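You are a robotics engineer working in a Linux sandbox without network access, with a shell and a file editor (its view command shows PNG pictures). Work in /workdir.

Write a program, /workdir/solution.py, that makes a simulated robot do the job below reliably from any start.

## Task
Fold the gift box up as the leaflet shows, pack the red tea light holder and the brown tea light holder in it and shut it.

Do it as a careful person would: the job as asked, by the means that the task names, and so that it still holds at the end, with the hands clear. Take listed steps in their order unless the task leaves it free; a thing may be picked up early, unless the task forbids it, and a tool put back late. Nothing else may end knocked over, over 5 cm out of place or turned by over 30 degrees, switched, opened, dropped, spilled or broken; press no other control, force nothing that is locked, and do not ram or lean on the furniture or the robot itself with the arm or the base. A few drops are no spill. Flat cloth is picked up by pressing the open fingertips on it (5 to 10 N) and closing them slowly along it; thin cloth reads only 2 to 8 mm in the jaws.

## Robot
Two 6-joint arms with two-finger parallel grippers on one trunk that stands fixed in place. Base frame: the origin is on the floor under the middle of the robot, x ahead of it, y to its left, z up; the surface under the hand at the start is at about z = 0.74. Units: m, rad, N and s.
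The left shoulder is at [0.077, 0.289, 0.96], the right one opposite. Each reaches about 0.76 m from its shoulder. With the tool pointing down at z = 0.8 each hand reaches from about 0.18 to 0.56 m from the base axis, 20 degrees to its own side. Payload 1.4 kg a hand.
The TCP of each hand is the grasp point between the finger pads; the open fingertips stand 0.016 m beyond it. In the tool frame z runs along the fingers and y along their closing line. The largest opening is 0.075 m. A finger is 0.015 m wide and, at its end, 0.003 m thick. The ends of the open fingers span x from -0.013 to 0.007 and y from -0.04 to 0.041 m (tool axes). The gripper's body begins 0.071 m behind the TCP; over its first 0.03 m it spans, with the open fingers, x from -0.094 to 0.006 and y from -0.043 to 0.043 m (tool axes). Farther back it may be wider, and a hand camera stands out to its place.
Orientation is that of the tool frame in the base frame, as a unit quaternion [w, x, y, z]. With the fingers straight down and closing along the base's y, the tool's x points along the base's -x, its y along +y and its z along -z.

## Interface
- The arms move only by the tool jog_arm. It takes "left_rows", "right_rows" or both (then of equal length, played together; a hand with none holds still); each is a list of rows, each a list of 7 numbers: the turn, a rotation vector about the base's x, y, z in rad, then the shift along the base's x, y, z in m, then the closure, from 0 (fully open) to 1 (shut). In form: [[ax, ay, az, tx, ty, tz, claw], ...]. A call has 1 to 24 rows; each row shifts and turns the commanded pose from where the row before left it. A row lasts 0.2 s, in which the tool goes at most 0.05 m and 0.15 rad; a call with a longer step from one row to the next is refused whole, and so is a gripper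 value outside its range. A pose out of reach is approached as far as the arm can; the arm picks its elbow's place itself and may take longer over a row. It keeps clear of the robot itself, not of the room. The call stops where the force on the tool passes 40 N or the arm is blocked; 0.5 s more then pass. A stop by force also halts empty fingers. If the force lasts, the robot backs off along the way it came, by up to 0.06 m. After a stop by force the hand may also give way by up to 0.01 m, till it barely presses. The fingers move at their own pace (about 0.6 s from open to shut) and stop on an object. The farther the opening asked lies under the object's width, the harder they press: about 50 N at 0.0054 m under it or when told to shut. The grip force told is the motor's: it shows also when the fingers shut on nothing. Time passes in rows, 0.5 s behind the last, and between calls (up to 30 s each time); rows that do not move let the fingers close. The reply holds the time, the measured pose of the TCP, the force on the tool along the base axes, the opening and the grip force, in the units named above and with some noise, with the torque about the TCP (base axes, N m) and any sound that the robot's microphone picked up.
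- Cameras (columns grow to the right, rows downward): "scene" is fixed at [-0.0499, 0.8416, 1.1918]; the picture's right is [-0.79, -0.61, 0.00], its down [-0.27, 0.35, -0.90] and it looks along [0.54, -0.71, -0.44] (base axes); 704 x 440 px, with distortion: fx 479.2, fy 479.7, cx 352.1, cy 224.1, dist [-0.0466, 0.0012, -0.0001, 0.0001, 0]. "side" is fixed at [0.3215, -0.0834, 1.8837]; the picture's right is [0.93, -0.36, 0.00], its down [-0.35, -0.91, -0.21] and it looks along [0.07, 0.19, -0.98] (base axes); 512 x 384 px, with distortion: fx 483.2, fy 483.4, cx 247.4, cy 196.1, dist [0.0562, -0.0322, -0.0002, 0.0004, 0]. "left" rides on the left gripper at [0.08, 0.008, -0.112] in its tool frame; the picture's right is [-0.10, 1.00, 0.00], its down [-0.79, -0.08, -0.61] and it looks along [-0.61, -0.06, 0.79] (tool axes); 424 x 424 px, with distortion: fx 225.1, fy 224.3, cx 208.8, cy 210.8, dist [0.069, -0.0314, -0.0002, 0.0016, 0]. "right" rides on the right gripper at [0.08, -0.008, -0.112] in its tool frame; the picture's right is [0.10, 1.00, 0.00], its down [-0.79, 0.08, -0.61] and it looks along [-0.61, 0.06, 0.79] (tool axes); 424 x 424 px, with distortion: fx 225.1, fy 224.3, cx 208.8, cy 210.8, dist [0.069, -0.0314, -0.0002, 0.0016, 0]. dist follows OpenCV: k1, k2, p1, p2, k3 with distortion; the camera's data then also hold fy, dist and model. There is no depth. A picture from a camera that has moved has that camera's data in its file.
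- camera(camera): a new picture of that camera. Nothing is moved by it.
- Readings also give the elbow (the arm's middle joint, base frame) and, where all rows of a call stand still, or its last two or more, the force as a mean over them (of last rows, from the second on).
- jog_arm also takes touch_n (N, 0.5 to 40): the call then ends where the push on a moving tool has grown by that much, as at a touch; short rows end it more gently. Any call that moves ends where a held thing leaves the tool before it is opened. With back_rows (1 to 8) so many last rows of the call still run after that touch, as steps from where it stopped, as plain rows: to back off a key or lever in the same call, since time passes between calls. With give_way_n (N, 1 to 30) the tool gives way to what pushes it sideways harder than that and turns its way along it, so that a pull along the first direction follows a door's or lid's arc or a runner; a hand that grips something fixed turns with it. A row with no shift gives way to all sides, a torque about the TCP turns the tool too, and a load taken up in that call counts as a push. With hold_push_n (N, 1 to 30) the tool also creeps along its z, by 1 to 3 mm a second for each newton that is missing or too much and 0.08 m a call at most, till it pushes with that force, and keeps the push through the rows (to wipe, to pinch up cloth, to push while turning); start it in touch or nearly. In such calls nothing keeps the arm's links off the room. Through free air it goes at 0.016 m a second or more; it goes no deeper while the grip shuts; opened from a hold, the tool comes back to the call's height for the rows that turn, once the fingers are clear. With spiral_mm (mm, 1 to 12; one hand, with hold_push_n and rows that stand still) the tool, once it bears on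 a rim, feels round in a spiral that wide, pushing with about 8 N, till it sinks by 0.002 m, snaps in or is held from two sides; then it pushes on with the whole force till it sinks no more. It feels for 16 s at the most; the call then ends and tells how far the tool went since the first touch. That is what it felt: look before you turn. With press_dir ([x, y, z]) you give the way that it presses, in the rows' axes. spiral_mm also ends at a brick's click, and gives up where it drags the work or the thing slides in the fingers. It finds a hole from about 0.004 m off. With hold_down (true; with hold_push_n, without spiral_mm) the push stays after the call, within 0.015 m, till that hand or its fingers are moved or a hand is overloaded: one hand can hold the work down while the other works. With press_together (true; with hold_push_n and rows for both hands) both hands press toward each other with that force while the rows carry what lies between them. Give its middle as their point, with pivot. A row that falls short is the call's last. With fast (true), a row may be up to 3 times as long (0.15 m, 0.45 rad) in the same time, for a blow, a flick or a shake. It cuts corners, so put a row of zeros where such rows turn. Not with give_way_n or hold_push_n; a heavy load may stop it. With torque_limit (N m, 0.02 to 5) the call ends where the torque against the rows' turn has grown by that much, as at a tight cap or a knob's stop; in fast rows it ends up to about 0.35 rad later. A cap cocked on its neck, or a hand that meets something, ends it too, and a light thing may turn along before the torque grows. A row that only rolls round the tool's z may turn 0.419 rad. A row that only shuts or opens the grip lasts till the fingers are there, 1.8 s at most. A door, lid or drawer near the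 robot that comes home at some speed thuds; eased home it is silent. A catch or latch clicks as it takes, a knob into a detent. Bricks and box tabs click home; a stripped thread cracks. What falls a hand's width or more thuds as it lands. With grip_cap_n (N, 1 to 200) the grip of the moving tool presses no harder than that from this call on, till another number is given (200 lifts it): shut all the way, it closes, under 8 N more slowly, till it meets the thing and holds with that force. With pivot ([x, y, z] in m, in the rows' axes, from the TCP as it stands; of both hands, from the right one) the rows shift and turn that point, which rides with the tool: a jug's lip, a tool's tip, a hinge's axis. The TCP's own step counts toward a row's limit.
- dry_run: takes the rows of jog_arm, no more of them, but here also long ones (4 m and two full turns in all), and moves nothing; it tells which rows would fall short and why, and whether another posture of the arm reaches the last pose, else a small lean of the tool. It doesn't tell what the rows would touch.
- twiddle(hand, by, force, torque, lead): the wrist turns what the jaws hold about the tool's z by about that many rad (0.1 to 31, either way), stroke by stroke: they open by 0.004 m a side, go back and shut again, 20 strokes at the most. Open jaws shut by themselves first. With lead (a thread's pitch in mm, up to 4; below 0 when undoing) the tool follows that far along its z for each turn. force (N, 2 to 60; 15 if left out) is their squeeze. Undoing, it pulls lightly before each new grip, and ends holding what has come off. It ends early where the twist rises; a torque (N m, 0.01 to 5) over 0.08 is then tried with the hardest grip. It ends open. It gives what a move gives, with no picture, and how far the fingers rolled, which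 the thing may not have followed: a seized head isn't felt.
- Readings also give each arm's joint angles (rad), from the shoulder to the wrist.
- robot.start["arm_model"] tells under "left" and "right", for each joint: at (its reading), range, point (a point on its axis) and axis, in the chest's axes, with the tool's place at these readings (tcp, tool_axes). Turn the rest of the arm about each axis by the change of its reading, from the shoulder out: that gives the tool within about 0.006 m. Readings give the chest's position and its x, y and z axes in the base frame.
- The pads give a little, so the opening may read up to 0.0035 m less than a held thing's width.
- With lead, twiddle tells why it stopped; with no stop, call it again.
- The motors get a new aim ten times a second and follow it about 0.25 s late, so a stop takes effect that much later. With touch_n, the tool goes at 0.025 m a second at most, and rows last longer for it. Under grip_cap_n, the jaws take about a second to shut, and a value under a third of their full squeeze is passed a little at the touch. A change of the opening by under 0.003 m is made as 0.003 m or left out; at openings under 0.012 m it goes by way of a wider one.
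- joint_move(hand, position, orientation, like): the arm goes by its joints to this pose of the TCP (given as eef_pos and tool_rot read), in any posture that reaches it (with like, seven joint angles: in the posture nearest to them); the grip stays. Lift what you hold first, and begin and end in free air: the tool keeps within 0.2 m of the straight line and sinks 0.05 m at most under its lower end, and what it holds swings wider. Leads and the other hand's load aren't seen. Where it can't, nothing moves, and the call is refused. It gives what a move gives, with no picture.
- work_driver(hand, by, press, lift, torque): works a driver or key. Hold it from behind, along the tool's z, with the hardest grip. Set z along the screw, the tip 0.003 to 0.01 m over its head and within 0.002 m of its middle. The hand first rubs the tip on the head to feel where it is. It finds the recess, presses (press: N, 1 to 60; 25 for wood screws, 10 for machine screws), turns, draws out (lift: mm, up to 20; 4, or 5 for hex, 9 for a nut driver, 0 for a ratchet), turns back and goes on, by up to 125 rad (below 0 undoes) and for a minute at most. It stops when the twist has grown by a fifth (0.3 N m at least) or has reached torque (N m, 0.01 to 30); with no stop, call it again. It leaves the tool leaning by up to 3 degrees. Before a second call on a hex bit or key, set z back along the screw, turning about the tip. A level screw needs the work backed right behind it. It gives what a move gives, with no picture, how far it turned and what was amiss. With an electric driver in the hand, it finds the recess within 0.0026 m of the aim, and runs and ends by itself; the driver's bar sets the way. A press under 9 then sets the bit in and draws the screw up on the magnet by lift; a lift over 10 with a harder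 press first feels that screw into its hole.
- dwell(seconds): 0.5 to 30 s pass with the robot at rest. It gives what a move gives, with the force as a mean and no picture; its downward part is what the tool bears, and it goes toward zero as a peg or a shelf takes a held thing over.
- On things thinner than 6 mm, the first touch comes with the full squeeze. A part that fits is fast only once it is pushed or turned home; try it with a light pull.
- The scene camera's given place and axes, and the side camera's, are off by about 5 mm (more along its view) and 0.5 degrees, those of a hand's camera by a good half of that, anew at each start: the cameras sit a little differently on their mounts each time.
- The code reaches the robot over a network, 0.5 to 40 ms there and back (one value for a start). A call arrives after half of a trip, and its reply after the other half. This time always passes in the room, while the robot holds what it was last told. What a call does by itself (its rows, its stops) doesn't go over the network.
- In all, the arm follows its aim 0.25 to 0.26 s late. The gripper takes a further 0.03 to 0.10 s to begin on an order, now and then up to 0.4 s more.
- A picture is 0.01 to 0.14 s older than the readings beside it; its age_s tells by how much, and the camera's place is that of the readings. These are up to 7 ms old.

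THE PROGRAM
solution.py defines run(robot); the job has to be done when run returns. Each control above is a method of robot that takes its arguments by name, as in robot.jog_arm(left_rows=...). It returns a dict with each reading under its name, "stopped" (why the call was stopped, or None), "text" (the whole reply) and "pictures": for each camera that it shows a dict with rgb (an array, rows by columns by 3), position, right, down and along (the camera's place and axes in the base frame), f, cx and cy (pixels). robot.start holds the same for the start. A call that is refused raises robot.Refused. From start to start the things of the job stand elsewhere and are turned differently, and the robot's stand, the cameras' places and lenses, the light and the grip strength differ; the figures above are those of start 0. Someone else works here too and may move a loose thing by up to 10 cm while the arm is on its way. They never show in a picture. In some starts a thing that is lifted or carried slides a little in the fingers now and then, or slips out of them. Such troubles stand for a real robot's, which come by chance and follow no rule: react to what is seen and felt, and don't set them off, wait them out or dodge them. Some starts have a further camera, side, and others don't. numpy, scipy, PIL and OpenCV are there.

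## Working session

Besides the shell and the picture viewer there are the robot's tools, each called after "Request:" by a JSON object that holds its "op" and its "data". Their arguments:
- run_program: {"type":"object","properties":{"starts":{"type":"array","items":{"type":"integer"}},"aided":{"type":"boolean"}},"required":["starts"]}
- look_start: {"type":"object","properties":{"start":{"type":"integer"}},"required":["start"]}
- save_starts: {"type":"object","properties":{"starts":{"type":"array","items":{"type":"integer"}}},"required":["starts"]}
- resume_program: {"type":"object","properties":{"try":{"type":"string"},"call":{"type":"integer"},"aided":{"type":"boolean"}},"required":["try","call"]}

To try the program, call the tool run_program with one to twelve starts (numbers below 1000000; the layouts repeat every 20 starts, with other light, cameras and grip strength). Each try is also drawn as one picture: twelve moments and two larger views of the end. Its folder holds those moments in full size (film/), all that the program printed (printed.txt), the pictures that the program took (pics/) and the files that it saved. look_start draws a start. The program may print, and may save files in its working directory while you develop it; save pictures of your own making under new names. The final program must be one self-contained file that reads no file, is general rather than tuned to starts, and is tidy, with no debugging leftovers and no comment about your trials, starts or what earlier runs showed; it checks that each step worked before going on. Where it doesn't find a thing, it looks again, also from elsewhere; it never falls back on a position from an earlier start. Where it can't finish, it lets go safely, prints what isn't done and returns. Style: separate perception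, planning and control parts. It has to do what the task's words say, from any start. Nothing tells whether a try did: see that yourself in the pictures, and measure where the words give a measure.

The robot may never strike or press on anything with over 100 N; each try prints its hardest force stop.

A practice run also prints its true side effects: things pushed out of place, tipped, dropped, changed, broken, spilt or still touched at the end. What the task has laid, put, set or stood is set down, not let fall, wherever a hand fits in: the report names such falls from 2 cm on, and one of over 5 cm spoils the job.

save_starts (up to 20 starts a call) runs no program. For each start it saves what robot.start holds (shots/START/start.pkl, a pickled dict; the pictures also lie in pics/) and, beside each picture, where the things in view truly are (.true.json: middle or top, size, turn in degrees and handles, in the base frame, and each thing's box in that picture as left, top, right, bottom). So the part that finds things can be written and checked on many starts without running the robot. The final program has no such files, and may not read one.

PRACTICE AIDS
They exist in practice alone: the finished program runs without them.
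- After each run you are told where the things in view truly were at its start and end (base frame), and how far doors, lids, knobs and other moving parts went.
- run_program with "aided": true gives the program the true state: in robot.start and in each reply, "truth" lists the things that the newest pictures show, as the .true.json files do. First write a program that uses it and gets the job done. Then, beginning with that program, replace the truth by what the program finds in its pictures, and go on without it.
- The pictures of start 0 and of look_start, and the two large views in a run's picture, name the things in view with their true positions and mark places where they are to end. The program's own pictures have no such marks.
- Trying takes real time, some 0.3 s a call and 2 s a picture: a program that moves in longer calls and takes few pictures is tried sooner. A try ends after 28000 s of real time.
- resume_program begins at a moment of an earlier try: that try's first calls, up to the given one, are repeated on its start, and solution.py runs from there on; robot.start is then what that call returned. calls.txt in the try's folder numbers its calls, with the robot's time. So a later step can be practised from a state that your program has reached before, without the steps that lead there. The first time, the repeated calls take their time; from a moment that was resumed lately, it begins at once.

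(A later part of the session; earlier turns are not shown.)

```bash
cd /workdir; ls runs | tail -12; cat tools/s; cat tools/k
```

```text
068_start30
068_start32
068_start33
068_start35
069_start24
069_start26
069_start27
069_start29
069_start30
069_start32
069_start33
069_start35
#!/bin/bash
# s RUN.. : marks and hitches only
for R in "$@"; do echo "## $R"; grep -E "MARK|HITCH|UNFIN|Error|wall [0-9]" /workdir/runs/$R/out.txt | sed -E 's/=== MARK ([A-Za-z0-9]+) t ([0-9]+).*/\1/; s/ \|.*//; s/; the commanded.*//; s/\(the readings.*//; s/stopped in //' | cut -c1-${W:-90} | tr '\n' ';'; echo; done
#!/bin/bash
# k [RUN] [from] [to] : shorter log of the last run, without the finished walls
R=${1:-$(ls /workdir/runs | tail -1)}; [ "$R" = - ] && R=$(ls /workdir/runs | tail -1)
W=400 /workdir/tools/l $R $2 $3 | sed -E 's/ [LR][BF]?(8[0-9]|9[0-2])\??\b//g; s/\? / /g; s/\?//g; s/; the commanded pose is now the measured one//; s/\(the readings are from after the stop\)//; s/stopped in //; s/ F\[0 0 0\]//; s/length=[0-9.]*, //;' | cut -c1-${W:-150}
```

```bash
cd /workdir; W=170 tools/s 069_start24 069_start33 2>&1 | head -120
```

```text
## 069_start24
20 survey;116 S1;119 HITCH row 2 (right hand): the arm was blocked (forearm on something outside);128 HITCH row 2 (right hand): the arm was blocked (forearm on something outside);137 HITCH row 2 (right hand): the arm was blocked (forearm on something outside);146 HITCH row 2 (right hand): the arm was blocked (forearm on something outside);155 HITCH row 2 (right hand): the arm was blocked (forearm on something outside);164 HITCH row 2 (right hand): the arm was blocked (forearm on something outside);173 HITCH row 2 (right hand): the arm was blocked (forearm on something outside);182 HITCH row 2 (right hand): the arm was blocked (forearm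 on something outside);191 HITCH row 2 (right hand): the arm was blocked (forearm on something outside);200 HITCH row 2 (right hand): the arm was blocked (forearm on something outside);209 HITCH row 2 (right hand): the arm was blocked (forearm on something outside);218 HITCH row 2 (right hand): the arm was blocked (forearm on something outside);227 HITCH row 2 (right hand): the arm was blocked (forearm on something outside);236 HITCH row 2 (right hand): the arm was blocked (forearm on something outside);245 HITCH row 2 (right hand): the arm was blocked (forearm on something outside);254 HITCH row 2 (right hand): the arm was blocked (forearm on something outside);263 HITCH row 2 (right hand): the arm was blocked (forearm on something outside);272 HITCH row 2 (right hand): the arm was blocked (forearm on something outside);281 HITCH row 2 (right hand): the arm was blocked (forearm on something outside);290 HITCH row 2 (right hand): the arm was blocked (forearm on something outside);299 HITCH row 2 (right hand): the arm was blocked (forearm on something outside);308 HITCH row 2 (right hand): the arm was blocked (forearm on something outside);317 HITCH row 2 (right hand): the arm was blocked (forearm on something outside);326 HITCH row 2 (right hand): the arm was blocked (forearm on something outside);335 HITCH row 2 (right hand): the arm was blocked (forearm on something outside);344 HITCH row 2 (right hand): the arm was blocked (forearm on something outside);353 HITCH row 2 (right hand): the arm was blocked (forearm on something outside);362 HITCH row 2 (right hand): the arm was blocked (forearm on something outside);UNFINISHED 28 attempts have failed;368 fail;wall 625 clock 912.9 n 369;
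## 069_start33
20 survey;187 S1;308 S2;325 T;352 E1;392 E2;441 E3;478 E4;UNFINISHED 7 attempts have failed;876 fail;wall 1074 clock 1930.7 n 877;
```

```bash
cd /workdir; cat src/70_job.py
```

```text
# ======================================================================================
# The job
# ======================================================================================

def rest_angle(reached, held):
    """Where a crease comes to rest after having been bent to an angle and held there for a while."""
    return reached - (10 + 0.4 * reached) * (0.76 + 0.26 * np.exp(-held / 15))


# Angles, each with its spread, at which panels stand when the box is in a certain state.
FRONT_LOCKED = {"front wall": (89, 1.5), "wall top": (83, 1.5), "inner wall": (96, 1.5), "near side": (89, 2),
                "far side": (89, 2), "near front ear": (88, 3), "far front ear": (88, 3)}
LID_SHUT = {"back wall": (88, 2), "lid": (91, 3), "flap": (89, 2)}
LID_SPRUNG = {"back wall": (55, 7), "lid": (55, 12), "flap": (60, 6)}


class Job:
    """The steps of the job, each repeated until the cameras bear it out."""

    def __init__(self, robot):
        self.body = Body(robot)
        self.tracker, self.planner, self.room = self.body.tracker, self.body.planner, self.body.planner.room
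        self.holders = {}
        self.eyes = []
        self.guesses = [{}]

    # ---- keeping track ---------------------------------------------------------------

    def survey(self):
        """Find the blank, the holders and all else on the table, and learn the arms' reading errors."""
        body, tracker, views = self.body, self.tracker, []
        for side, way in (("right", -1), ("left", 1)):
            for x, y in ((250, 60), (480, 60), (480, 340), (250, 420), (380, 540)):
                with suppress(Halted):
                    views.append(body.view_of((x, way * y, TABLE), [side]))
        for view in views:
            body.place_view(view)
        if not tracker.discover(views):
            raise Unfinished("the blank was not found")
        for view in views:
            body.place_view(view)
        seen = [holder for view in views for holder in find_holders(view, np.array([400, -50, TABLE]), 400)]
        for holder in sorted(seen, key=lambda holder: holder.clarity):
            self.holders[holder.colour] = holder
        self.room.survey(views, tracker.panel_poses(), list(self.holders.values()))
        note("survey", *map(len, body.mount_shifts.values()), self.room.front, *[holder.foot for holder in self.holders.values()])

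    def glance(self, side):
        """Bring the estimate up to date from a hand's camera; tells whether the box was recognised."""
        return self.tracker.observe(self.body.view(side))

    def look(self, side):
        """As glance, but halts unless the box is seen about where it was."""
        before = self.tracker.box
        if not self.glance(side):
            raise Halted("the box was not recognised")
        if np.linalg.norm(self.tracker.box[:3, 3] - before[:3, 3]) > 20:
            raise Halted("the box has moved")

    def find_box(self):
        """Search for the box from above, from one place after another, and see which guess at its state holds."""
        tracker = self.tracker
        tracker.loosen(40, 12, [name for name in BLANK.names[1:] if tracker.angle(name) > 5], 3)
        for shift in ((0, 0, 0), (60, -60, 0), (-60, 60, 0), (60, 90, 0), (-60, -90, 0)):
            with suppress(Halted):
                view = self.body.view_of(tracker.box[:3, 3] + shift, distances=(380, 430, 330))
                if tracker.observe_either(view, self.guesses, search=130):
                    self.guesses, self.eyes = [{}], []
                    return
            tracker.loosen(0, 0, BLANK.names[1:], 4)
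        raise Unfinished("the box was lost from sight")

    def inspect(self, *names):
        """Look at some panels from a place that suits them."""
        body = self.body
        plan = inspection_plan(self.planner, names, body.lenses, {side: body.pose(side) for side in SIDES}, self.eyes)
        if plan.side is None:
            raise Halted("no place to look from")
        body.park(other(plan.side))
        body.travel(plan.side, plan.work.aims[0])
        self.eyes.append(place(plan.work.aims[0].pose, CAMERA))
        if not self.glance(plan.side):
            self.find_box()

    def review(self, *names):
        """Look at panels that have just been moved, from other places too if their angles stay in doubt."""
        self.eyes = []
        for _ in range(3):
            self.inspect(*names)
            if self.tracker.doubt(names[0]) < 3:
                break

    def measure(self, name):
        """Look at a panel from further places until the views together leave no doubt about its angle."""
        for _ in range(3):
            if name in self.tracker.unsure:
                self.inspect(name)
        return self.tracker.angle(name)

    def persist(self, done, attempt, tries):
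        """Repeat an attempt until it is done, starting afresh after any hitch."""
        for left in range(tries, -1, -1):
            try:
                if done():
                    return
                if left:
                    attempt()
            except Halted as hitch:
                note("HITCH", hitch)
                for side in SIDES:
                    self.body.let_go(side)
                self.find_box()
        raise Unfinished(f"{tries} attempts have failed")

    def check_grip(self, side):
        if not 1.2 < self.body.opening(side) < 14:
            raise Halted("the jaws missed the card")

    # ---- making room -----------------------------------------------------------------

    def site(self, name):
        return BLANK.crease_frame(self.tracker.panel_poses(), name)

    def slide(self, motion, plan):
        """Take the box by a wall and slide it over the table."""
        body, tracker, side, pinch = self.body, self.tracker, plan.side, plan.work.choice
        goal = motion @ tracker.box
        note("slide", side, pinch, goal[:2, 3], np.degrees(np.arctan2(goal[1, 0], goal[0, 0])), plan.merit)
        body.park(other(side))
        body.travel(side, plan.work.aims[0])
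        self.look(side)
        body.settle(side, pinch.aim(tracker, 34).raised(35))
        body.settle(side, pinch.aim(tracker, 34), 8)
        held, motion = pinch.aim(tracker, 0), goal @ inverse(tracker.box)
        free = pinch.aim(tracker, 34).moved(motion)
        body.move(side, [held] * 6, grip=30)
        self.check_grip(side)
        aims = [held.raised(2).moved(part) for part in part_way(tracker.box, motion, np.linspace(0, 1, 9))]
        tracker.expect_box(goal, 6, 4)
        body.move(side, aims, 14)
        body.glide(side, [free, free, free, free.raised(60)], 12)
        self.review("floor")

    def clear_way(self, ways, to_beat):
        """Carry holders aside if a step would then have more room; tells whether one was in the way."""
        planner, cleared = self.planner, False
        self.room.furnish([])
        move = (np.eye(4),) if planner.choose(*ways()).merit > max(to_beat, 0.5) else relocation(planner, *ways(), to_beat)
        for holder in self.loose_holders() if move else ():
            if distances_from_box(self.tracker, [holder.foot], move[0])[0] < 50:
                self.room.furnish(self.others(holder.colour))
                spots = [(foot, max(110 - apart, 0) / 200 + np.linalg.norm(foot - holder.foot) / 1500)
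                         for foot, apart in table_spots(planner, move[0])]
                plan = carry_plan(planner, holder.foot, sorted(spots, key=lambda spot: spot[1])[:40])
                if plan.side:
                    self.carry_holder(holder.colour, plan)
                    self.find_holder(holder.colour)
                    cleared = True
        self.room.furnish(self.loose_holders())
        return cleared

    def arrange(self, ways, ample=0.5):
        """Plan a step, after making more room for it if need be: by sliding the box, or by moving holders."""
        plan = self.planner.choose(*ways())
        for _ in range(4):
            if plan.merit >= ample:
                break
            move = relocation(self.planner, *ways(), max(plan.merit + 0.15, -1))
            best = move[1].merit if move else plan.merit
            if best >= ample or not self.clear_way(ways, max(best + 0.2, -1)):
                if not move:
                    break
                self.slide(*move)
            plan = self.planner.choose(*ways())
        if plan.side is None:
            raise Unfinished("the arms have no room")
        note("plan", plan.side, plan.merit, plan.work.choice, plan.help and (plan.help.choice or place(inverse(self.tracker.box) @ plan.help.aims[1].pose, Z * TIP_Z)))
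        return plan

    def take_up(self, plan):
        """Pin the blank down with the helping hand and bring the working one into place."""
        body, side, before = self.body, other(plan.side), self.tracker.box
        body.travel(side, plan.help.aims[0])
        self.look(side)
        aim = plan.help.aims[1].moved(self.tracker.box @ inverse(before))
        body.settle(side, aim.raised(10))
        body.move(side, [replace(aim, force=-3 * Z)], 5)
        body.move(side, [aim], 9)
        body.travel(plan.side, plan.work.aims[0], make_way=False)
        self.look(plan.side)

    def unpin(self, side):
        self.body.glide(side, [self.body.here(side).raised(25)], 12)

    # ---- folding with one hand -------------------------------------------------------

    def bend(self, name):
        return self.tracker.angle(name) + self.tracker.angle("inner wall") * (name == "wall top")

    def stroke(self, side, name, stroke, goal, hold):
        """Swing a panel towards an angle with one hand and let it go again; tells how far it went, if it did."""
        body, tracker, site, start = self.body, self.tracker, self.site(name), self.bend(name)
        inset, roll, angle, held = stroke.inset(start), stroke.first_roll(start), start, 0
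        steep, press = start > stroke.STEEP, stroke.press
        touch = stroke.aim(site, inset, roll, OPEN, 3)
        try:
            body.glide(side, [stroke.aim(site, inset - 10, roll, OPEN).raised(h) for h in (60, 15)])
            body.settle(side, touch.raised(10))
            body.move(side, [touch], 5)
            body.move(side, [stroke.aim(site, inset, roll, OPEN, press)], 9)
            body.move(side, [stroke.aim(site, inset, roll, stroke.gap(inset, roll, start), press, 2,
                                        0 if steep else 6)], grip=16 if steep else stroke.grip)
            inset = -place(inverse(site) @ body.pose(side), fingertip(-stroke.flip, body.opening(side)))[0]
            note("grip", inset, body.opening(side))
            aims = []
            for roll, angle in stroke.course(inset, start, goal):
                aims.append(stroke.aim(site, inset, roll, stroke.gap(inset, roll, angle), press,
                                       *((3, 1) if steep else (4, 6))))
            body.move(side, aims, 12, slips=2)
            note("top", angle, aims[-1].opening)
            held = hold if angle > goal - 1 or name == "wall top" else 12
            body.wait(held)
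            body.move(side, [stroke.aim(site, inset, roll * 0.7, min(body.opening(side) + 25, OPEN), 12),
                             stroke.aim(site, inset, 0, OPEN, 8)], 12)
            body.glide(side, [stroke.aim(site, inset, 0, OPEN).raised(45)], 15)
            halted = False
        except Halted:
            body.let_go(side)
            halted = True
        tracker.expect_angle(name, max(rest_angle(angle, held), start) - start + tracker.angle(name), 10)
        tracker.loosen(4 + 8 * halted, 1.5 + 2 * halted, moving_with(name)[1:], 14 if angle > 110 and "side" in name else 1.5)
        self.review(name)
        return None if halted else angle

    def fold_up(self, name, low, goal, hold=25):
        """Crease a panel, by bending it towards a goal, until it rests at `low` degrees or more."""
        body, plan, setbacks, press = self.body, Plan(), [], 20

        def attempt():
            nonlocal goal, plan, press
            if plan.merit < 0.5 or not self.planner.still_fits(plan, name):
                plan = self.arrange(lambda: (stroke_options(self.planner, name, setbacks, press), None))
            body.park(other(plan.side))
            body.travel(plan.side, plan.work.choice.key_aims(self.site(name))[0])
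            self.look(plan.side)
            start = self.bend(name)
            reached = self.stroke(plan.side, name, plan.work.choice, *((goal, hold) if start > 48 or goal < 60 else (min(goal, 125), 3)))
            if reached and reached > goal - 1:
                goal += np.clip((low + 2 - self.bend(name)) / 0.7, 0, 7)
            elif self.bend(name) < start + (0.5 if reached else 5):
                setbacks.append(plan.work.choice)
                plan, press = Plan(), 20 if reached else max(press - 2, 16)

        def done():
            if self.bend(name) >= low - 4:
                self.measure(name)
            return self.bend(name) >= low

        self.persist(done, attempt, 28)

    # ---- folding with both hands -----------------------------------------------------

    def twist(self, side, twist, hold):
        body, tracker = self.body, self.tracker
        site, start = twist.site(tracker, twist.name), tracker.angle(twist.name)
        rest = rest_angle(twist.limit, hold)
        body.settle(side, twist.aim(site, start, 34).raised(25))
        body.settle(side, twist.aim(site, start, 34), 8)
        body.move(side, [twist.aim(site, start, 0)] * 7, grip=15)
        note("grip")
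        self.check_grip(side)
        tracker.expect_angle(twist.name, (start + rest) / 2, 25)
        body.move(side, [twist.aim(site, angle, 0) for angle in np.linspace(start, twist.limit, 16)], 12)
        note("turned", twist.limit)
        body.wait(hold)
        body.move(side, [twist.aim(site, angle, 0) for angle in np.linspace(twist.limit, rest, 6)[1:]], 12)
        tracker.expect_angle(twist.name, rest, 8)
        tracker.loosen(1, 0.5, [BLANK.panels[twist.name].parent], 2)
        free = twist.aim(site, rest, 26)
        body.glide(side, [free, free, free, free.raised(50)], 12)

    def fold_ear(self, name, low=78, high=90):
        tracker, hold = self.tracker, 15
        goal = brentq(lambda a: rest_angle(a, hold) - (low + high) / 2, 0, 200)
        spots = [(x, y, abs(y) / 1200) for x in (-50, 0, 50) for y in (-105, -45, 45, 105, 180)]

        def attempt():
            nonlocal goal
            plan = self.arrange(lambda: (twist_options(self.planner, name, goal), pin_options(self.planner, spots, 9)))
            twist = plan.work.choice
            self.take_up(plan)
            self.twist(plan.side, twist, hold * (twist.limit == goal))
            self.unpin(other(plan.side))
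            self.review(name)
            if twist.limit == goal:
                goal += np.clip(((low + high) / 2 - tracker.angle(name)) / 0.7, 0, 12)

        def done():
            return self.measure(name) >= low

        self.persist(done, attempt, 6)
< truncated lines 304-321 >
...ide(side, [aim.raised(30), aim.raised(95)], 12)

    def roll_over(self, side, fold):
        """Hold the front wall up and fold the inner wall down behind the ears until its tabs click home."""
        body, tracker = self.body, self.tracker
        site, start = self.site("front wall"), tracker.angle("front wall")
        first = fold.raising(site, start, back_off=10)
        body.settle(side, first.backed(30))
        body.settle(side, first, 8)
        note("start")
        tracker.expect_angle("front wall", 45, 15)
        tracker.loosen(3, 1, ["wall top", "inner wall"], 8)
        for angle in [*np.linspace(start, 93, 7)[1:], 93]:
            body.servo({side: fold.raising(site, angle)}, 10, 4)
            note("raised", angle)
        for aim in fold.folding(site):
            body.servo({side: aim}, 11, 4, grip=40)
            note("fold")
        for opening in (26, 22, 20, 20, 20):
            body.move(side, [fold.aim(site, (HALF_CARD, 14), 0, opening, (-3, -8))] * 3, grip=60, slips=2)
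            note("down")
            height = place(inverse(site) @ body.pose(side), Z * TIP_Z)[2]
            squeeze = fold.aim(site, (HALF_CARD, height), 0, 0.0, (-3, -2))
            body.move(side, [squeeze] * 6, slips=2)
            note("squeezed")
            body.move(side, [replace(squeeze, opening=max(body.opening(side) + 5, 15))] * 4)
            note("eased", body.clicks)
            if body.clicks >= 2:
                break
        free = fold.aim(site, (11, height), 0, 30)
        body.glide(side, [free, free, free.raised(70)], 12)
        tracker.expect_angles(FRONT_LOCKED if body.clicks else {})

    def make_front(self):
        """Do the next pass on the front wall while the other hand pins the floor."""
        tracker, planner, bend = self.tracker, self.planner, self.bend("wall top")
        ready = bend >= RollOver.READY and tracker.angle("front wall") >= 25
        spots = [(x, y, y / 400) for x in (-35, 0, 35) for y in (20, 40, 58)]
        plan = self.arrange(lambda: (roll_over_options(planner, bend), pin_options(planner, spots, 20)))
        self.take_up(plan)
        tracker.loosen(0, 0, ["near front ear", "far front ear", "near side", "far side"], 3)
        (self.roll_over if ready else self.bend_over)(plan.side, plan.work.choice)
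        self.unpin(other(plan.side))
        self.review("inner wall", "front wall")
        self.measure("wall top")

    def front_locked(self):
        return self.body.clicks and self.bend("wall top") > 165 and self.tracker.angle("front wall") > 80

    def elevation(self):
        return self.tracker.angle("back wall") + self.tracker.angle("lid")

    def lift_lid(self, side, swing):
        body, tracker, start, rest = self.body, self.tracker, self.elevation(), 14
        body.settle(side, swing.lifting(tracker, start, 26).backed(32))
        body.settle(side, swing.lifting(tracker, start, 26), 8)
        body.move(side, [swing.lifting(tracker, start, 0)] * 6, grip=30)
        self.check_grip(side)
        up, down = ([swing.lifting(tracker, a, 0) for a in np.linspace(*ends)]
                    for ends in ((start, swing.LIFT, 8), (swing.LIFT, rest, 5)))
        free = swing.lifting(tracker, rest, 45)
        tracker.expect_angle("back wall", rest, 5)
        tracker.expect_angle("lid", 0, 3)
        body.move(side, up, 12)
        body.wait(4)
        note("lifted")
        body.move(side, down, 12)
        body.glide(side, [free, free, free, Aim(free.backed(50).pose, OPEN)], 12)
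        self.look(side)

    def push_lid_up(self, side, swing):
        body, tracker = self.body, self.tracker
        aims = swing.pushing(self.site("back wall"), self.elevation())
        body.glide(side, [aims[0].raised(75)])
        body.settle(side, aims[0], 12)
        tracker.expect_angle("back wall", 44, 10)
        tracker.expect_angle("lid", 8, 4)
        body.move(side, aims[1:], 10)
        note("pushed")
        body.wait(12)
        back = rotate(tracker.box[:3, :3], Y)
        body.glide(side, [aims[-1].moved(frame(origin=back * 175 - Z * 15)),
                          aims[-1].moved(frame(origin=back * 200 + Z * 50))], 14)

    def raise_back(self):
        tracker, planner = self.tracker, self.planner
        spots = [(x, y, abs(y + 20) / 300) for x in (-35, 0, 35) for y in (-35, -22, -10)]
        plan = self.arrange(lambda: (swing_options(planner), planner.rate_card_room(
            pin_options(planner, spots, 20, (0, 11, 22, 34)), poses=posed(tracker, back_wall=90, lid=14))), 0.3)
        self.take_up(plan)
        if self.elevation() < 9:
            self.lift_lid(plan.side, plan.work.choice)
        if self.elevation() >= 9:
            self.push_lid_up(plan.side, plan.work.choice)
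        self.unpin(other(plan.side))
        self.review("back wall", "lid")

    # ---- packing ---------------------------------------------------------------------

    def in_box(self, holder):
        x, y, _ = place(inverse(self.tracker.box), holder.foot)
        return abs(x) < 60 and abs(y) < 55

    def spot_holder(self, colour, view, reach):
        """Bring a holder's place up to date from a view; tells whether it is seen there."""
        near = self.holders[colour].foot if colour in self.holders else np.array([400, -100, TABLE])
        seen = [holder for holder in find_holders(view, near, reach) if holder.colour == colour]
        if seen:
            self.holders[colour] = min(seen, key=lambda holder: np.linalg.norm(holder.foot - near))
        return bool(seen)

    def find_holder(self, colour):
        """Look for a holder where it last was, then all over the table."""
        last = [self.holders[colour].foot] if colour in self.holders else []
        for target in last + [self.tracker.box[:3, 3]] + list(product((270, 500), (-150, -350, 100, 350), [TABLE])):
            with suppress(Halted):
                if self.spot_holder(colour, self.body.view_of(target, distances=(330, 380, 430)), 400):
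                    return
        raise Unfinished(f"the {colour} tea light holder was not found")

    def others(self, colour):
        return [holder for holder in self.holders.values() if holder.colour != colour]

    def loose_holders(self):
        return [holder for holder in self.holders.values() if not self.in_box(holder)]

    def carry_holder(self, colour, plan):
        """Pick a holder up and set it down as planned."""
        body, side, pick, put = self.body, plan.side, plan.work.choice, plan.help.choice
        note("carry", side, plan.merit, pick, put)
        body.park(other(side))
        box = self.tracker.box
        if self.in_box(Holder(colour, put.foot, 0)):
            body.travel(side, put.aim(OPEN).raised(put.HOVER))
            self.look(side)
            put.foot = place(self.tracker.box @ inverse(box), put.foot)
        body.travel(side, pick.aim(OPEN).raised(pick.HOVER))
        for height in (pick.HOVER, 35):
            body.settle(side, pick.aim(OPEN).raised(height))
            if not self.spot_holder(colour, body.view(side), 60):
                return
            note("holder", self.holders[colour].foot - pick.foot)
            if np.linalg.norm(self.holders[colour].foot - pick.foot) > 30:
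                return
            pick.foot = self.holders[colour].foot
        body.settle(side, pick.aim(OPEN).raised(25))
        body.move(side, [pick.aim(OPEN, 3)], 6)
        note("down")
        body.move(side, [pick.aim(40, 1)] * 6, grip=30)
        note("gripped")
        if not 2 * HOLDER_RADIUS - 6 < body.opening(side) < 2 * HOLDER_RADIUS + 3:
            return body.let_go(side)
        body.glide(side, [pick.aim(40).raised(pick.HOVER)], 15)
        body.travel(side, put.aim(40).raised(put.HOVER), make_way=False)
        body.settle(side, put.aim(40).raised(60))
        body.settle(side, put.aim(40).raised(12), 12)
        body.move(side, [put.aim(40, 4)], 5)
        note("set")
        self.holders[colour].foot = put.foot
        loose = put.aim(put.LOOSE)
        body.glide(side, [replace(loose, force=-2 * Z)] * 3 + [loose.raised(put.HOVER)], 12)

    def pack(self, colour):
        planner = self.planner

        def attempt():
            foot, others = self.holders[colour].foot, self.others(colour)
            self.room.furnish(others)
            inside = box_spots(self.tracker, others)
            plan = carry_plan(planner, foot, inside)
            if plan.merit < 0.3:
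                onward = [(spot, 1 - carry_plan(planner, spot, inside[::3]).merit)
                          for spot, _ in table_spots(planner)[:40:4]]
                relay = carry_plan(planner, foot, [spot for spot in onward if spot[1] < 1])
                plan = relay if relay.merit > plan.merit + 0.1 else plan
            if plan.side is None:
                raise Unfinished(f"the {colour} tea light holder is out of reach")
            self.carry_holder(colour, plan)

        def done():
            self.find_holder(colour)
            self.room.furnish(self.loose_holders())
            return self.in_box(self.holders[colour])

        self.persist(done, attempt, 7)

    # ---- shutting --------------------------------------------------------------------

    def gape(self):
        return 180 - self.elevation()

    def lower_lid(self, plan):
        """Swing the lid down until its flap stands just above the front wall."""
        body, tracker = self.body, self.tracker
        rear, front, straddle, tuck = plan.side, other(plan.side), plan.work.choice, plan.help.choice
        body.park(rear)
        body.travel(front, plan.help.aims[0])
        self.look(front)
        site = self.site("back wall")
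        body.settle(front, tuck.stop(site, 0, 10), 10)
        body.move(front, [tuck.stop(site)])
        body.travel(rear, straddle.behind(site, tracker), make_way=False)
        self.look(rear)
        site = self.site("back wall")
        tracker.expect_angle("back wall", 60, 10)
        tracker.expect_angle("lid", 50, 15)
        for gape in (110, 90, 75, 60, 45, 35, 28):
            body.move_together({front: [tuck.stop(site, 2)], rear: [straddle.on_lid(site, gape, 3)]}, 10)
            both("gape", gape)
        body.wait(8)
        backing = straddle.on_lid(site, 21, 2, 0.0)
        body.move(rear, [replace(backing, opening=backing.opening - 6)] * 3)
        both("backed")
        body.glide(front, [body.here(front).backed(25), tuck.on_flap(site, 25, 60, 0, 22)], 12)
        tracker.expect_angle("back wall", 88, 2)
        tracker.expect_angle("lid", 70, 5)
        tracker.loosen(4, 1.5, ["flap"], 2)
        self.glance(front)
        for _ in range(3):
            if 19 < self.gape() < 24:
                break
            lift = np.clip(21.5 - self.gape(), -10, 10)
            body.move(rear, [body.holding[rear].moved(frame(origin=Z * lift))] * 2)
            both("trimmed", lift)
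            tracker.expect_angle("lid", tracker.angle("lid") - lift, 3)
            tracker.loosen(1, 0.3, ["back wall"], 1)
            self.glance(front)

    def tuck_flap(self, plan):
        """Push the flap in over the front wall and lower the lid after it."""
        body, tracker, rear, front, tuck = self.body, self.tracker, plan.side, other(plan.side), plan.help.choice
        site, gape = self.site("back wall"), self.gape()
        hold = replace(body.here(rear), point=plan.work.aims[-1].point)
        body.settle(front, tuck.on_flap(site, gape, 60, 0, 6), 8)
        for angle in (70, 85, 100, 112, 112):
            body.servo({rear: hold, front: tuck.on_flap(site, gape - 1, angle)}, 6)
            both("push", gape, angle)
        for share in (0.3, 0.6, 0.9, 1, 1):
            body.servo({rear: hold.raised(-share * (gape - 7)),
                        front: tuck.on_flap(site, gape - 1 - share * (gape - 17), 112 - 5 * share)}, 11)
            both("down", share)
        body.glide(front, [body.here(front).backed(12), tuck.on_flap(site, 25, 60, 0, 22)], 8)
        tracker.expect_angle("lid", 82, 4)
        tracker.expect_angle("flap", 90, 3)
        tracker.loosen(4, 1.5, ["back wall"], 2)
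        self.glance(front)

    def press_lid(self, plan):
        body, rear, front, tuck = self.body, plan.side, other(plan.side), plan.help.choice
        site = self.site("back wall")
        body.glide(front, [tuck.on_lid(site, 55), tuck.on_lid(site, 30)], 12)
        for height in (15, 5, 1, 1):
            body.servo({front: tuck.on_lid(site, height)}, 10)
            both("press", height)
        free = Aim(body.pose(rear), OPEN)
        body.glide(rear, [free, free, free.raised(70)])
        body.wait(15)
        both("held")
        body.glide(front, [body.here(front).raised(50)], 12)
        self.tracker.expect_angles(LID_SHUT)

    def shut(self):
        plan = self.arrange(lambda: (straddle_options(self.planner), tuck_options(self.planner)))
        self.guesses = [{}, LID_SPRUNG]
        self.lower_lid(plan)
        self.tuck_flap(plan)
        self.press_lid(plan)
        self.find_box()
        self.tracker.loosen(0, 0, ["lid"], 5)
        self.measure("lid")

    def steps(self):
        """The whole job: for each step what it achieves, and the action."""
        planner, persist = self.planner, self.persist
        yield "find the blank", self.survey
        for name in sorted(("near side", "far side"), key=lambda n: -planner.choose(stroke_options(planner, n)).merit):
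            yield f"fold the {name} up", partial(self.fold_up, name, 81, 146)
        yield "lift the inner wall's edge off the table", partial(self.fold_up, "wall top", 11, 50, 20)
        for name in ("near front ear", "far front ear", "near back ear", "far back ear"):
            yield f"fold the {name} in", partial(self.fold_ear, name)
        yield "fold the front wall up and lock it", partial(persist, self.front_locked, self.make_front, 7)
        for name in ("far wing", "near wing"):
            yield f"fold the {name} in", partial(self.fold_up, name, 91, 157)
        yield "fold the flap in", partial(self.fold_up, "flap", 58, 114, 5)
        yield "raise the back wall", partial(persist, lambda: self.elevation() > 38, self.raise_back, 4)
        for colour in ("red", "brown"):
            yield f"pack the {colour} tea light holder", partial(self.pack, colour)
        yield "shut the lid", partial(persist, lambda: self.gape() < 6, self.shut, 5)

    def withdraw(self):
        """Take both hands clear of everything."""
        for side in SIDES:
            self.body.let_go(side)
            with suppress(Halted):
                self.body.park(side)


def run(robot):
    job = Job(robot)
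    steps = job.steps()
    for what, action in steps:
        try:
            action()
        except (Unfinished, Halted, robot.Refused) as reason:
            print(f"Could not {what}: {reason}.")
            print("Also not done:", ", ".join(what for what, _ in steps) or "nothing")
            break
    else:
        print("The box is folded, packed and shut.")
    job.withdraw()
```

```bash
cd /workdir; W=200 tools/k 069_start24 108 130; echo; W=170 tools/k 069_start33 478 600
```

```text
108 top 152.0 22.3 | l [48.9 -6.9 4.4] F[-2 0 -20] f19 w24 g6 | R140 RB-9 RF-9
114 look l q0.97/0.97 j[0 1 1] R=83~(86) RF=-6~(-7) RB=-8~(-7) err [-5 -2 0]
116 look l q0.94/0.99 j[2 1 -1] R=82(86) RF=-6(-7) RB=-7(-7) err [-6 -2 0]
116 === MARK S1 t 292 RB-7 RF-7 (265, 179, 0, 10.0, 0)
116 carry right 0.6 Grasp(foot=array([510.8, -115.5, 740. ]), yaw=(90.0), p-14) Grasp(foot=array([270., -420., 740.]), yaw=(0.0), pitch=-14) | l [71.8 -2.3 148.2] f4 w75 g0 | RB-7 RF-7
119 HALT row 2 (right hand): the arm was blocked (forearm on something outside) | r [157.4 -332.8 111. ] f1 w75 g0 | RB-7 RF-7
119 HITCH row 2 (right hand): the arm was blocked (forearm on something outside) | r [157.4 -332.8 111. ] f1 w75 g0 | RB-7 RF-7
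125 look l q0.93/0.99 j[1 1 0] err [-7 -4 0]
125 carry right 0.6 Grasp(foot=array([510.8, -115.5, 740. ]), yaw=(90.0), p-14) Grasp(foot=array([270., -420., 740.]), yaw=(0.0), pitch=-14) | l [-3. 53.9 237.9] f5 w75 g0 | RB-7 RF-7
128 HALT row 2 (right hand): the arm was blocked (forearm on something outside) | r [155.7 -331.9 110.3] f5 w75 g0 | RB-7 RF-7
128 HITCH row 2 (right hand): the arm was blocked (forearm on something outside) | r [155.7 -331.9 110.3] f5 w75 g0 | RB-7 RF-7
UNFINISHED 28 attempts have failed
wall 625 clock 912.9 n 369

478 look l q0.92/0.99 j[3 -2 1] RB=81(84) err [-11 4 1]
478 === MARK E4 t 1193 T5 I11 (305, 160, 1, -1.0, 0)
478 plan right 0.7 RollOver(-1, p12, a0, r-42) [-0. 54.8 4. ] | l [54.8 118.6 134.9] f2 w75 g0 | T5 I11
480 look l q0.84/0.97 j[-1 2 0] T=14(5) err [-11 3 1]
487 look r q0.73/0.97 j[2 1 0] T=14(5) I=0(11) err [-12 3 1]
490 start | r [-0.2 -194.6 1.2] f4 w31 g0 | T5 I11
491 under | r [-1.1 -171.8 1.6] f4 w31 g0 | T5 I11
492 swept | r [-2.4 -163.5 22.6] F[0 1 1] f2 w32 g1 | F7 T10 I16
493 swept | r [-1.1 -154.1 41.1] F[0 0 2] f4 w32 g1 | F15 T14 I20
494 swept | r [-1.2 -143.6 55.6] F[0 2 2] f7 w32 g1 | F26 T15 I21
495 swept | r [-1. -126.6 70.5] F[0 2 2] f3 w32 g1 | F41 T15 I22
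496 swept | r [-0.1 -110.5 81. ] F[0 2 1] f5 w32 g0 | F55 T14 I20
497 swept | r [3.5 -95.1 88.8] F[0 3 -1] f3 w32 g1 | F65 T14 I20
498 swept | r [-2. -80.4 84. ] F[0 2 0] f4 w31 g0 | F76 T14 I20
499 swept | r [-1.2 -61.7 81.4] F[0 1 0] f10 w31 g0 | F90 T14 I20
500 swept | r [-1.1 -58.6 80.9] F[0 3 -2] f4 w31 g0 | F91 T16 I22
501 swept | r [-1.2 -54. 76.7] F[1 4 -3] f7 w31 g0 | F91 T22 I27
502 swept | r [-1.1 -47.2 68.1] F[1 4 -4] f7 w31 g0 | RF93 F91 T40 I28 LF93
503 swept | r [-0.7 -44.9 62.9] F[1 4 -4] f10 w31 g0 | RF94 F91 T50 I28 LF95
504 swept | r [-0.7 -42.5 55.8] F[1 3 -5] f8 w31 g0 | RF97 F91 T63 I29 LF97
505 swept | r [2.4 -35.7 53. ] F[1 3 -6] f8 w31 g0 | RF97 F91 T63 I33 LF97
506 swept | r [4. -37.9 42.9] F[1 0 -5] f5 w31 g0 | RF95 F90 T70 I43 LF94
507 swept | r [5. -44.8 32.6] F[0 -3 -3] f7 w31 g0 | F87 T89 I43
508 swept | r [4.6 -45.9 31.7] F[0 -4 -3] f7 w31 g0 | F87 T88 I46
509 swept | r [4.7 -54.2 23.4] F[-1 -6 -2] f7 w31 g0 | F88 T88 I67
510 swept | r [5.4 -54.4 23.8] F[-1 -7 -2] f9 w31 g0 | F88 T88 I67
517 look r q0.72/0.92 j[0 -2 -1] F=49~(51) T=20~(51) I=9~(39) err [-10 3 1]
519 look r q0.90/0.94 j[1 1 -1] F=50~(51) T=66~(51) I=22(39) LB=85~(83) RB=90~(83) err [-10 3 1]
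521 look r q0.91/0.99 j[0 0 0] F=51~(51) T=67(51) I=22(39) LB=82~(83) RB=92~(83) err [-10 3 1]
521 plan right 0.7 RollOver(-1, p12, a0, r-42) [-0. 54.8 4. ] | r [40. -105.7 151.6] f12 w75 g0 | F51 T51 I39
523 look l q0.83/0.97 j[1 0 0] F=50(51) T=67(51) I=21(39) LB=83(83) RB=83(83) err [-11 3 1]
529 look r q0.91/0.98 j[0 -2 0] T=66(51) I=21(39) err [-11 3 1]
532 start | r [0.4 -114.6 25. ] f4 w75 g0 | F51 T51 I39
533 raised 58.2 | r [0.2 -103.1 25.2] F[0 1 0] f3 w75 g0 | F52 T51 I39
534 raised 65.1 | r [0.9 -98.1 24.1] F[0 1 0] f5 w75 g0 | F56 T51 I39
535 raised 72.1 | r [0.1 -95.9 24. ] F[0 1 1] f3 w69 g1 | F60 T51 I39
536 raised 79.1 | r [-0.2 -92.9 25.4] F[-1 1 2] f5 w67 g1 | F67 T51 I39
537 raised 86.0 | r [-0.5 -88.8 28.3] F[-1 1 3] f4 w64 g0 | F77 T51 I39
538 raised 93.0 | r [-1.6 -83.6 31.4] F[0 2 2] f4 w58 g1 | F88 T50 I39
539 raised 93 | r [-1.7 -81.9 31.3] F[0 3 2] f4 w58 g1 | RF93 F91 T49 I39 LF94
540 fold | r [-1.8 -81.8 31.6] F[0 4 2] f7 w50 g1 | RF93 F91 T49 I39 LF94
541 fold | r [-2.1 -81.1 32.8] F[0 3 1] f5 w47 g1 | RF93 F91 T49 I39 LF94
542 fold | r [-1.9 -81.3 32.7] F[0 2 0] f4 w41 g2 | RF94 F91 T60 I46 LF95
543 fold | r [-1.9 -81.4 33.4] F[1 3 -2] f8 w36 g3 | RF94 F91 T64 I56 LF94
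544 slip 2 | r [-3.5 -84.9 34.6] f2 w28 g2 | F88 T73 I63
546 fold | r [-2.6 -81.6 34.1] F[0 3 -5] f10 w28 g3 | RF94 F91 T74 I59 LF94
547 slip 2 | r [-3.8 -83.4 29.1] f1 w23 g2 | F89 T86 I65
549 slip 2 | r [-3.1 -83.3 28.8] f1 w23 g2 | F88 T85 I66
551 fold | r [-2.2 -81.9 24. ] F[1 4 -6] f16 w21 g4 | F90 T90 I66
552 fold | r [-2.1 -78.5 24.2] F[1 4 -8] f10 w16 g32 | F90 T80 I84
553 down | r [1.9 -81.4 4.9] F[0 2 -4] f8 w26 g2 | F90 T88 I70
554 squeezed | r [2.1 -76.8 4.9] F[0 3 -3] f3 w8 g40 | F90 T68 I112
555 eased 0 | r [2.7 -73.8 4.5] F[0 2 -2] f4 w15 g2 | F89 T71 I102
556 down | r [3.9 -81.8 1.8] F[0 2 -4] f9 w21 g7 | F90 T71 I94
557 squeezed | r [4.2 -76.4 2.3] F[0 2 -1] f5 w9 g34 | F90 T69 I111
558 eased 0 | r [4.9 -73.7 1.5] F[0 2 -1] f5 w15 g2 | F89 T70 I103
559 down | r [5.2 -82.1 1.7] F[0 2 -4] f9 w18 g2 | F89 T70 I99
560 squeezed | r [5.6 -76.3 2.1] F[-1 3 -2] f6 w8 g56 | F90 T69 I111
561 eased 0 | r [5.9 -73.4 1.7] F[0 2 -1] f2 w15 g5 | F89 T72 I101
562 down | r [5.8 -82. 1.7] F[0 2 -4] f8 w18 g4 | F89 T71 I97
563 squeezed | r [6.1 -76.2 1.9] F[-1 2 -1] f7 w8 g55 | F90 T70 I110
564 eased 0 | r [7. -72.6 1.7] F[-1 2 -1] f4 w16 g2 | F90 T70 I109
565 down | r [7.1 -80.9 1.8] F[0 2 -3] f6 w20 g0 | F90 T70 I109
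566 squeezed | r [8. -75.7 1.8] F[-1 3 -1] f3 w8 g56 | F90 T70 I110
567 eased 0 | r [8.1 -73.3 1.8] F[-1 2 -1] f3 w14 g7 | F89 T71 I102
573 look r q0.78/0.96 j[2 -3 1] F=49~(52) T=69~(51) I=44~(64) err [-10 2 1]
576 look l q0.80/0.99 j[1 -1 -3] F=51~(52) T=87~(51) I=26(64) err [-11 2 1]
578 look l q0.66/0.99 j[0 0 0] F=50~(52) T=89(51) I=27(64) err [-11 3 1]
578 plan right 0.7 RollOver(-1, p12, a0, r-42) [-0. 54.8 4. ] | l [44.3 -55.1 151.9] f2 w75 g0 | F52 T51 I64
580 look l q0.87/0.97 j[0 2 3] F=53(52) T=88(51) I=27(64) err [-11 2 1]
587 look r q0.85/0.97 j[1 1 0] T=89(51) I=27(64) LF=117~(84) RF=53~(85) err [-12 2 1]
592 start | r [-0.1 -112.3 25.8] f4 w75 g0 | F52 T51 I64
593 raised 60.4 | r [1.5 -100.9 26.2] F[0 1 -1] f3 w75 g0 | F53 T51 I64
594 raised 67.0 | r [0.6 -97.6 26.4] F[0 1 0] f1 w72 g0 | F57 T50 I64
595 raised 73.5 | r [0.4 -95.4 27.3] F[-1 2 0] f2 w68 g0 | F62 T50 I63
596 raised 80.0 | r [0.2 -92.3 28.7] F[-1 3 -1] f4 w65 g1 | F68 T50 I63
597 raised 86.5 | r [-0.1 -86.3 30.9] F[-1 4 -1] f4 w62 g1 | F80 T50 I63
598 raised 93.0 | r [-0.3 -81.2 31.7] F[-1 4 -1] f6 w60 g1 | F88 T50 I63
599 raised 93 | r [-0.4 -81.1 31.7] F[-1 4 -2] f4 w60 g0 | F88 T50 I63
600 fold | r [-1. -80.2 30.1] F[-1 4 -1] f5 w50 g1 | F90 T50 I63
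UNFINISHED 7 attempts have failed
wall 1074 clock 1930.7 n 877
```

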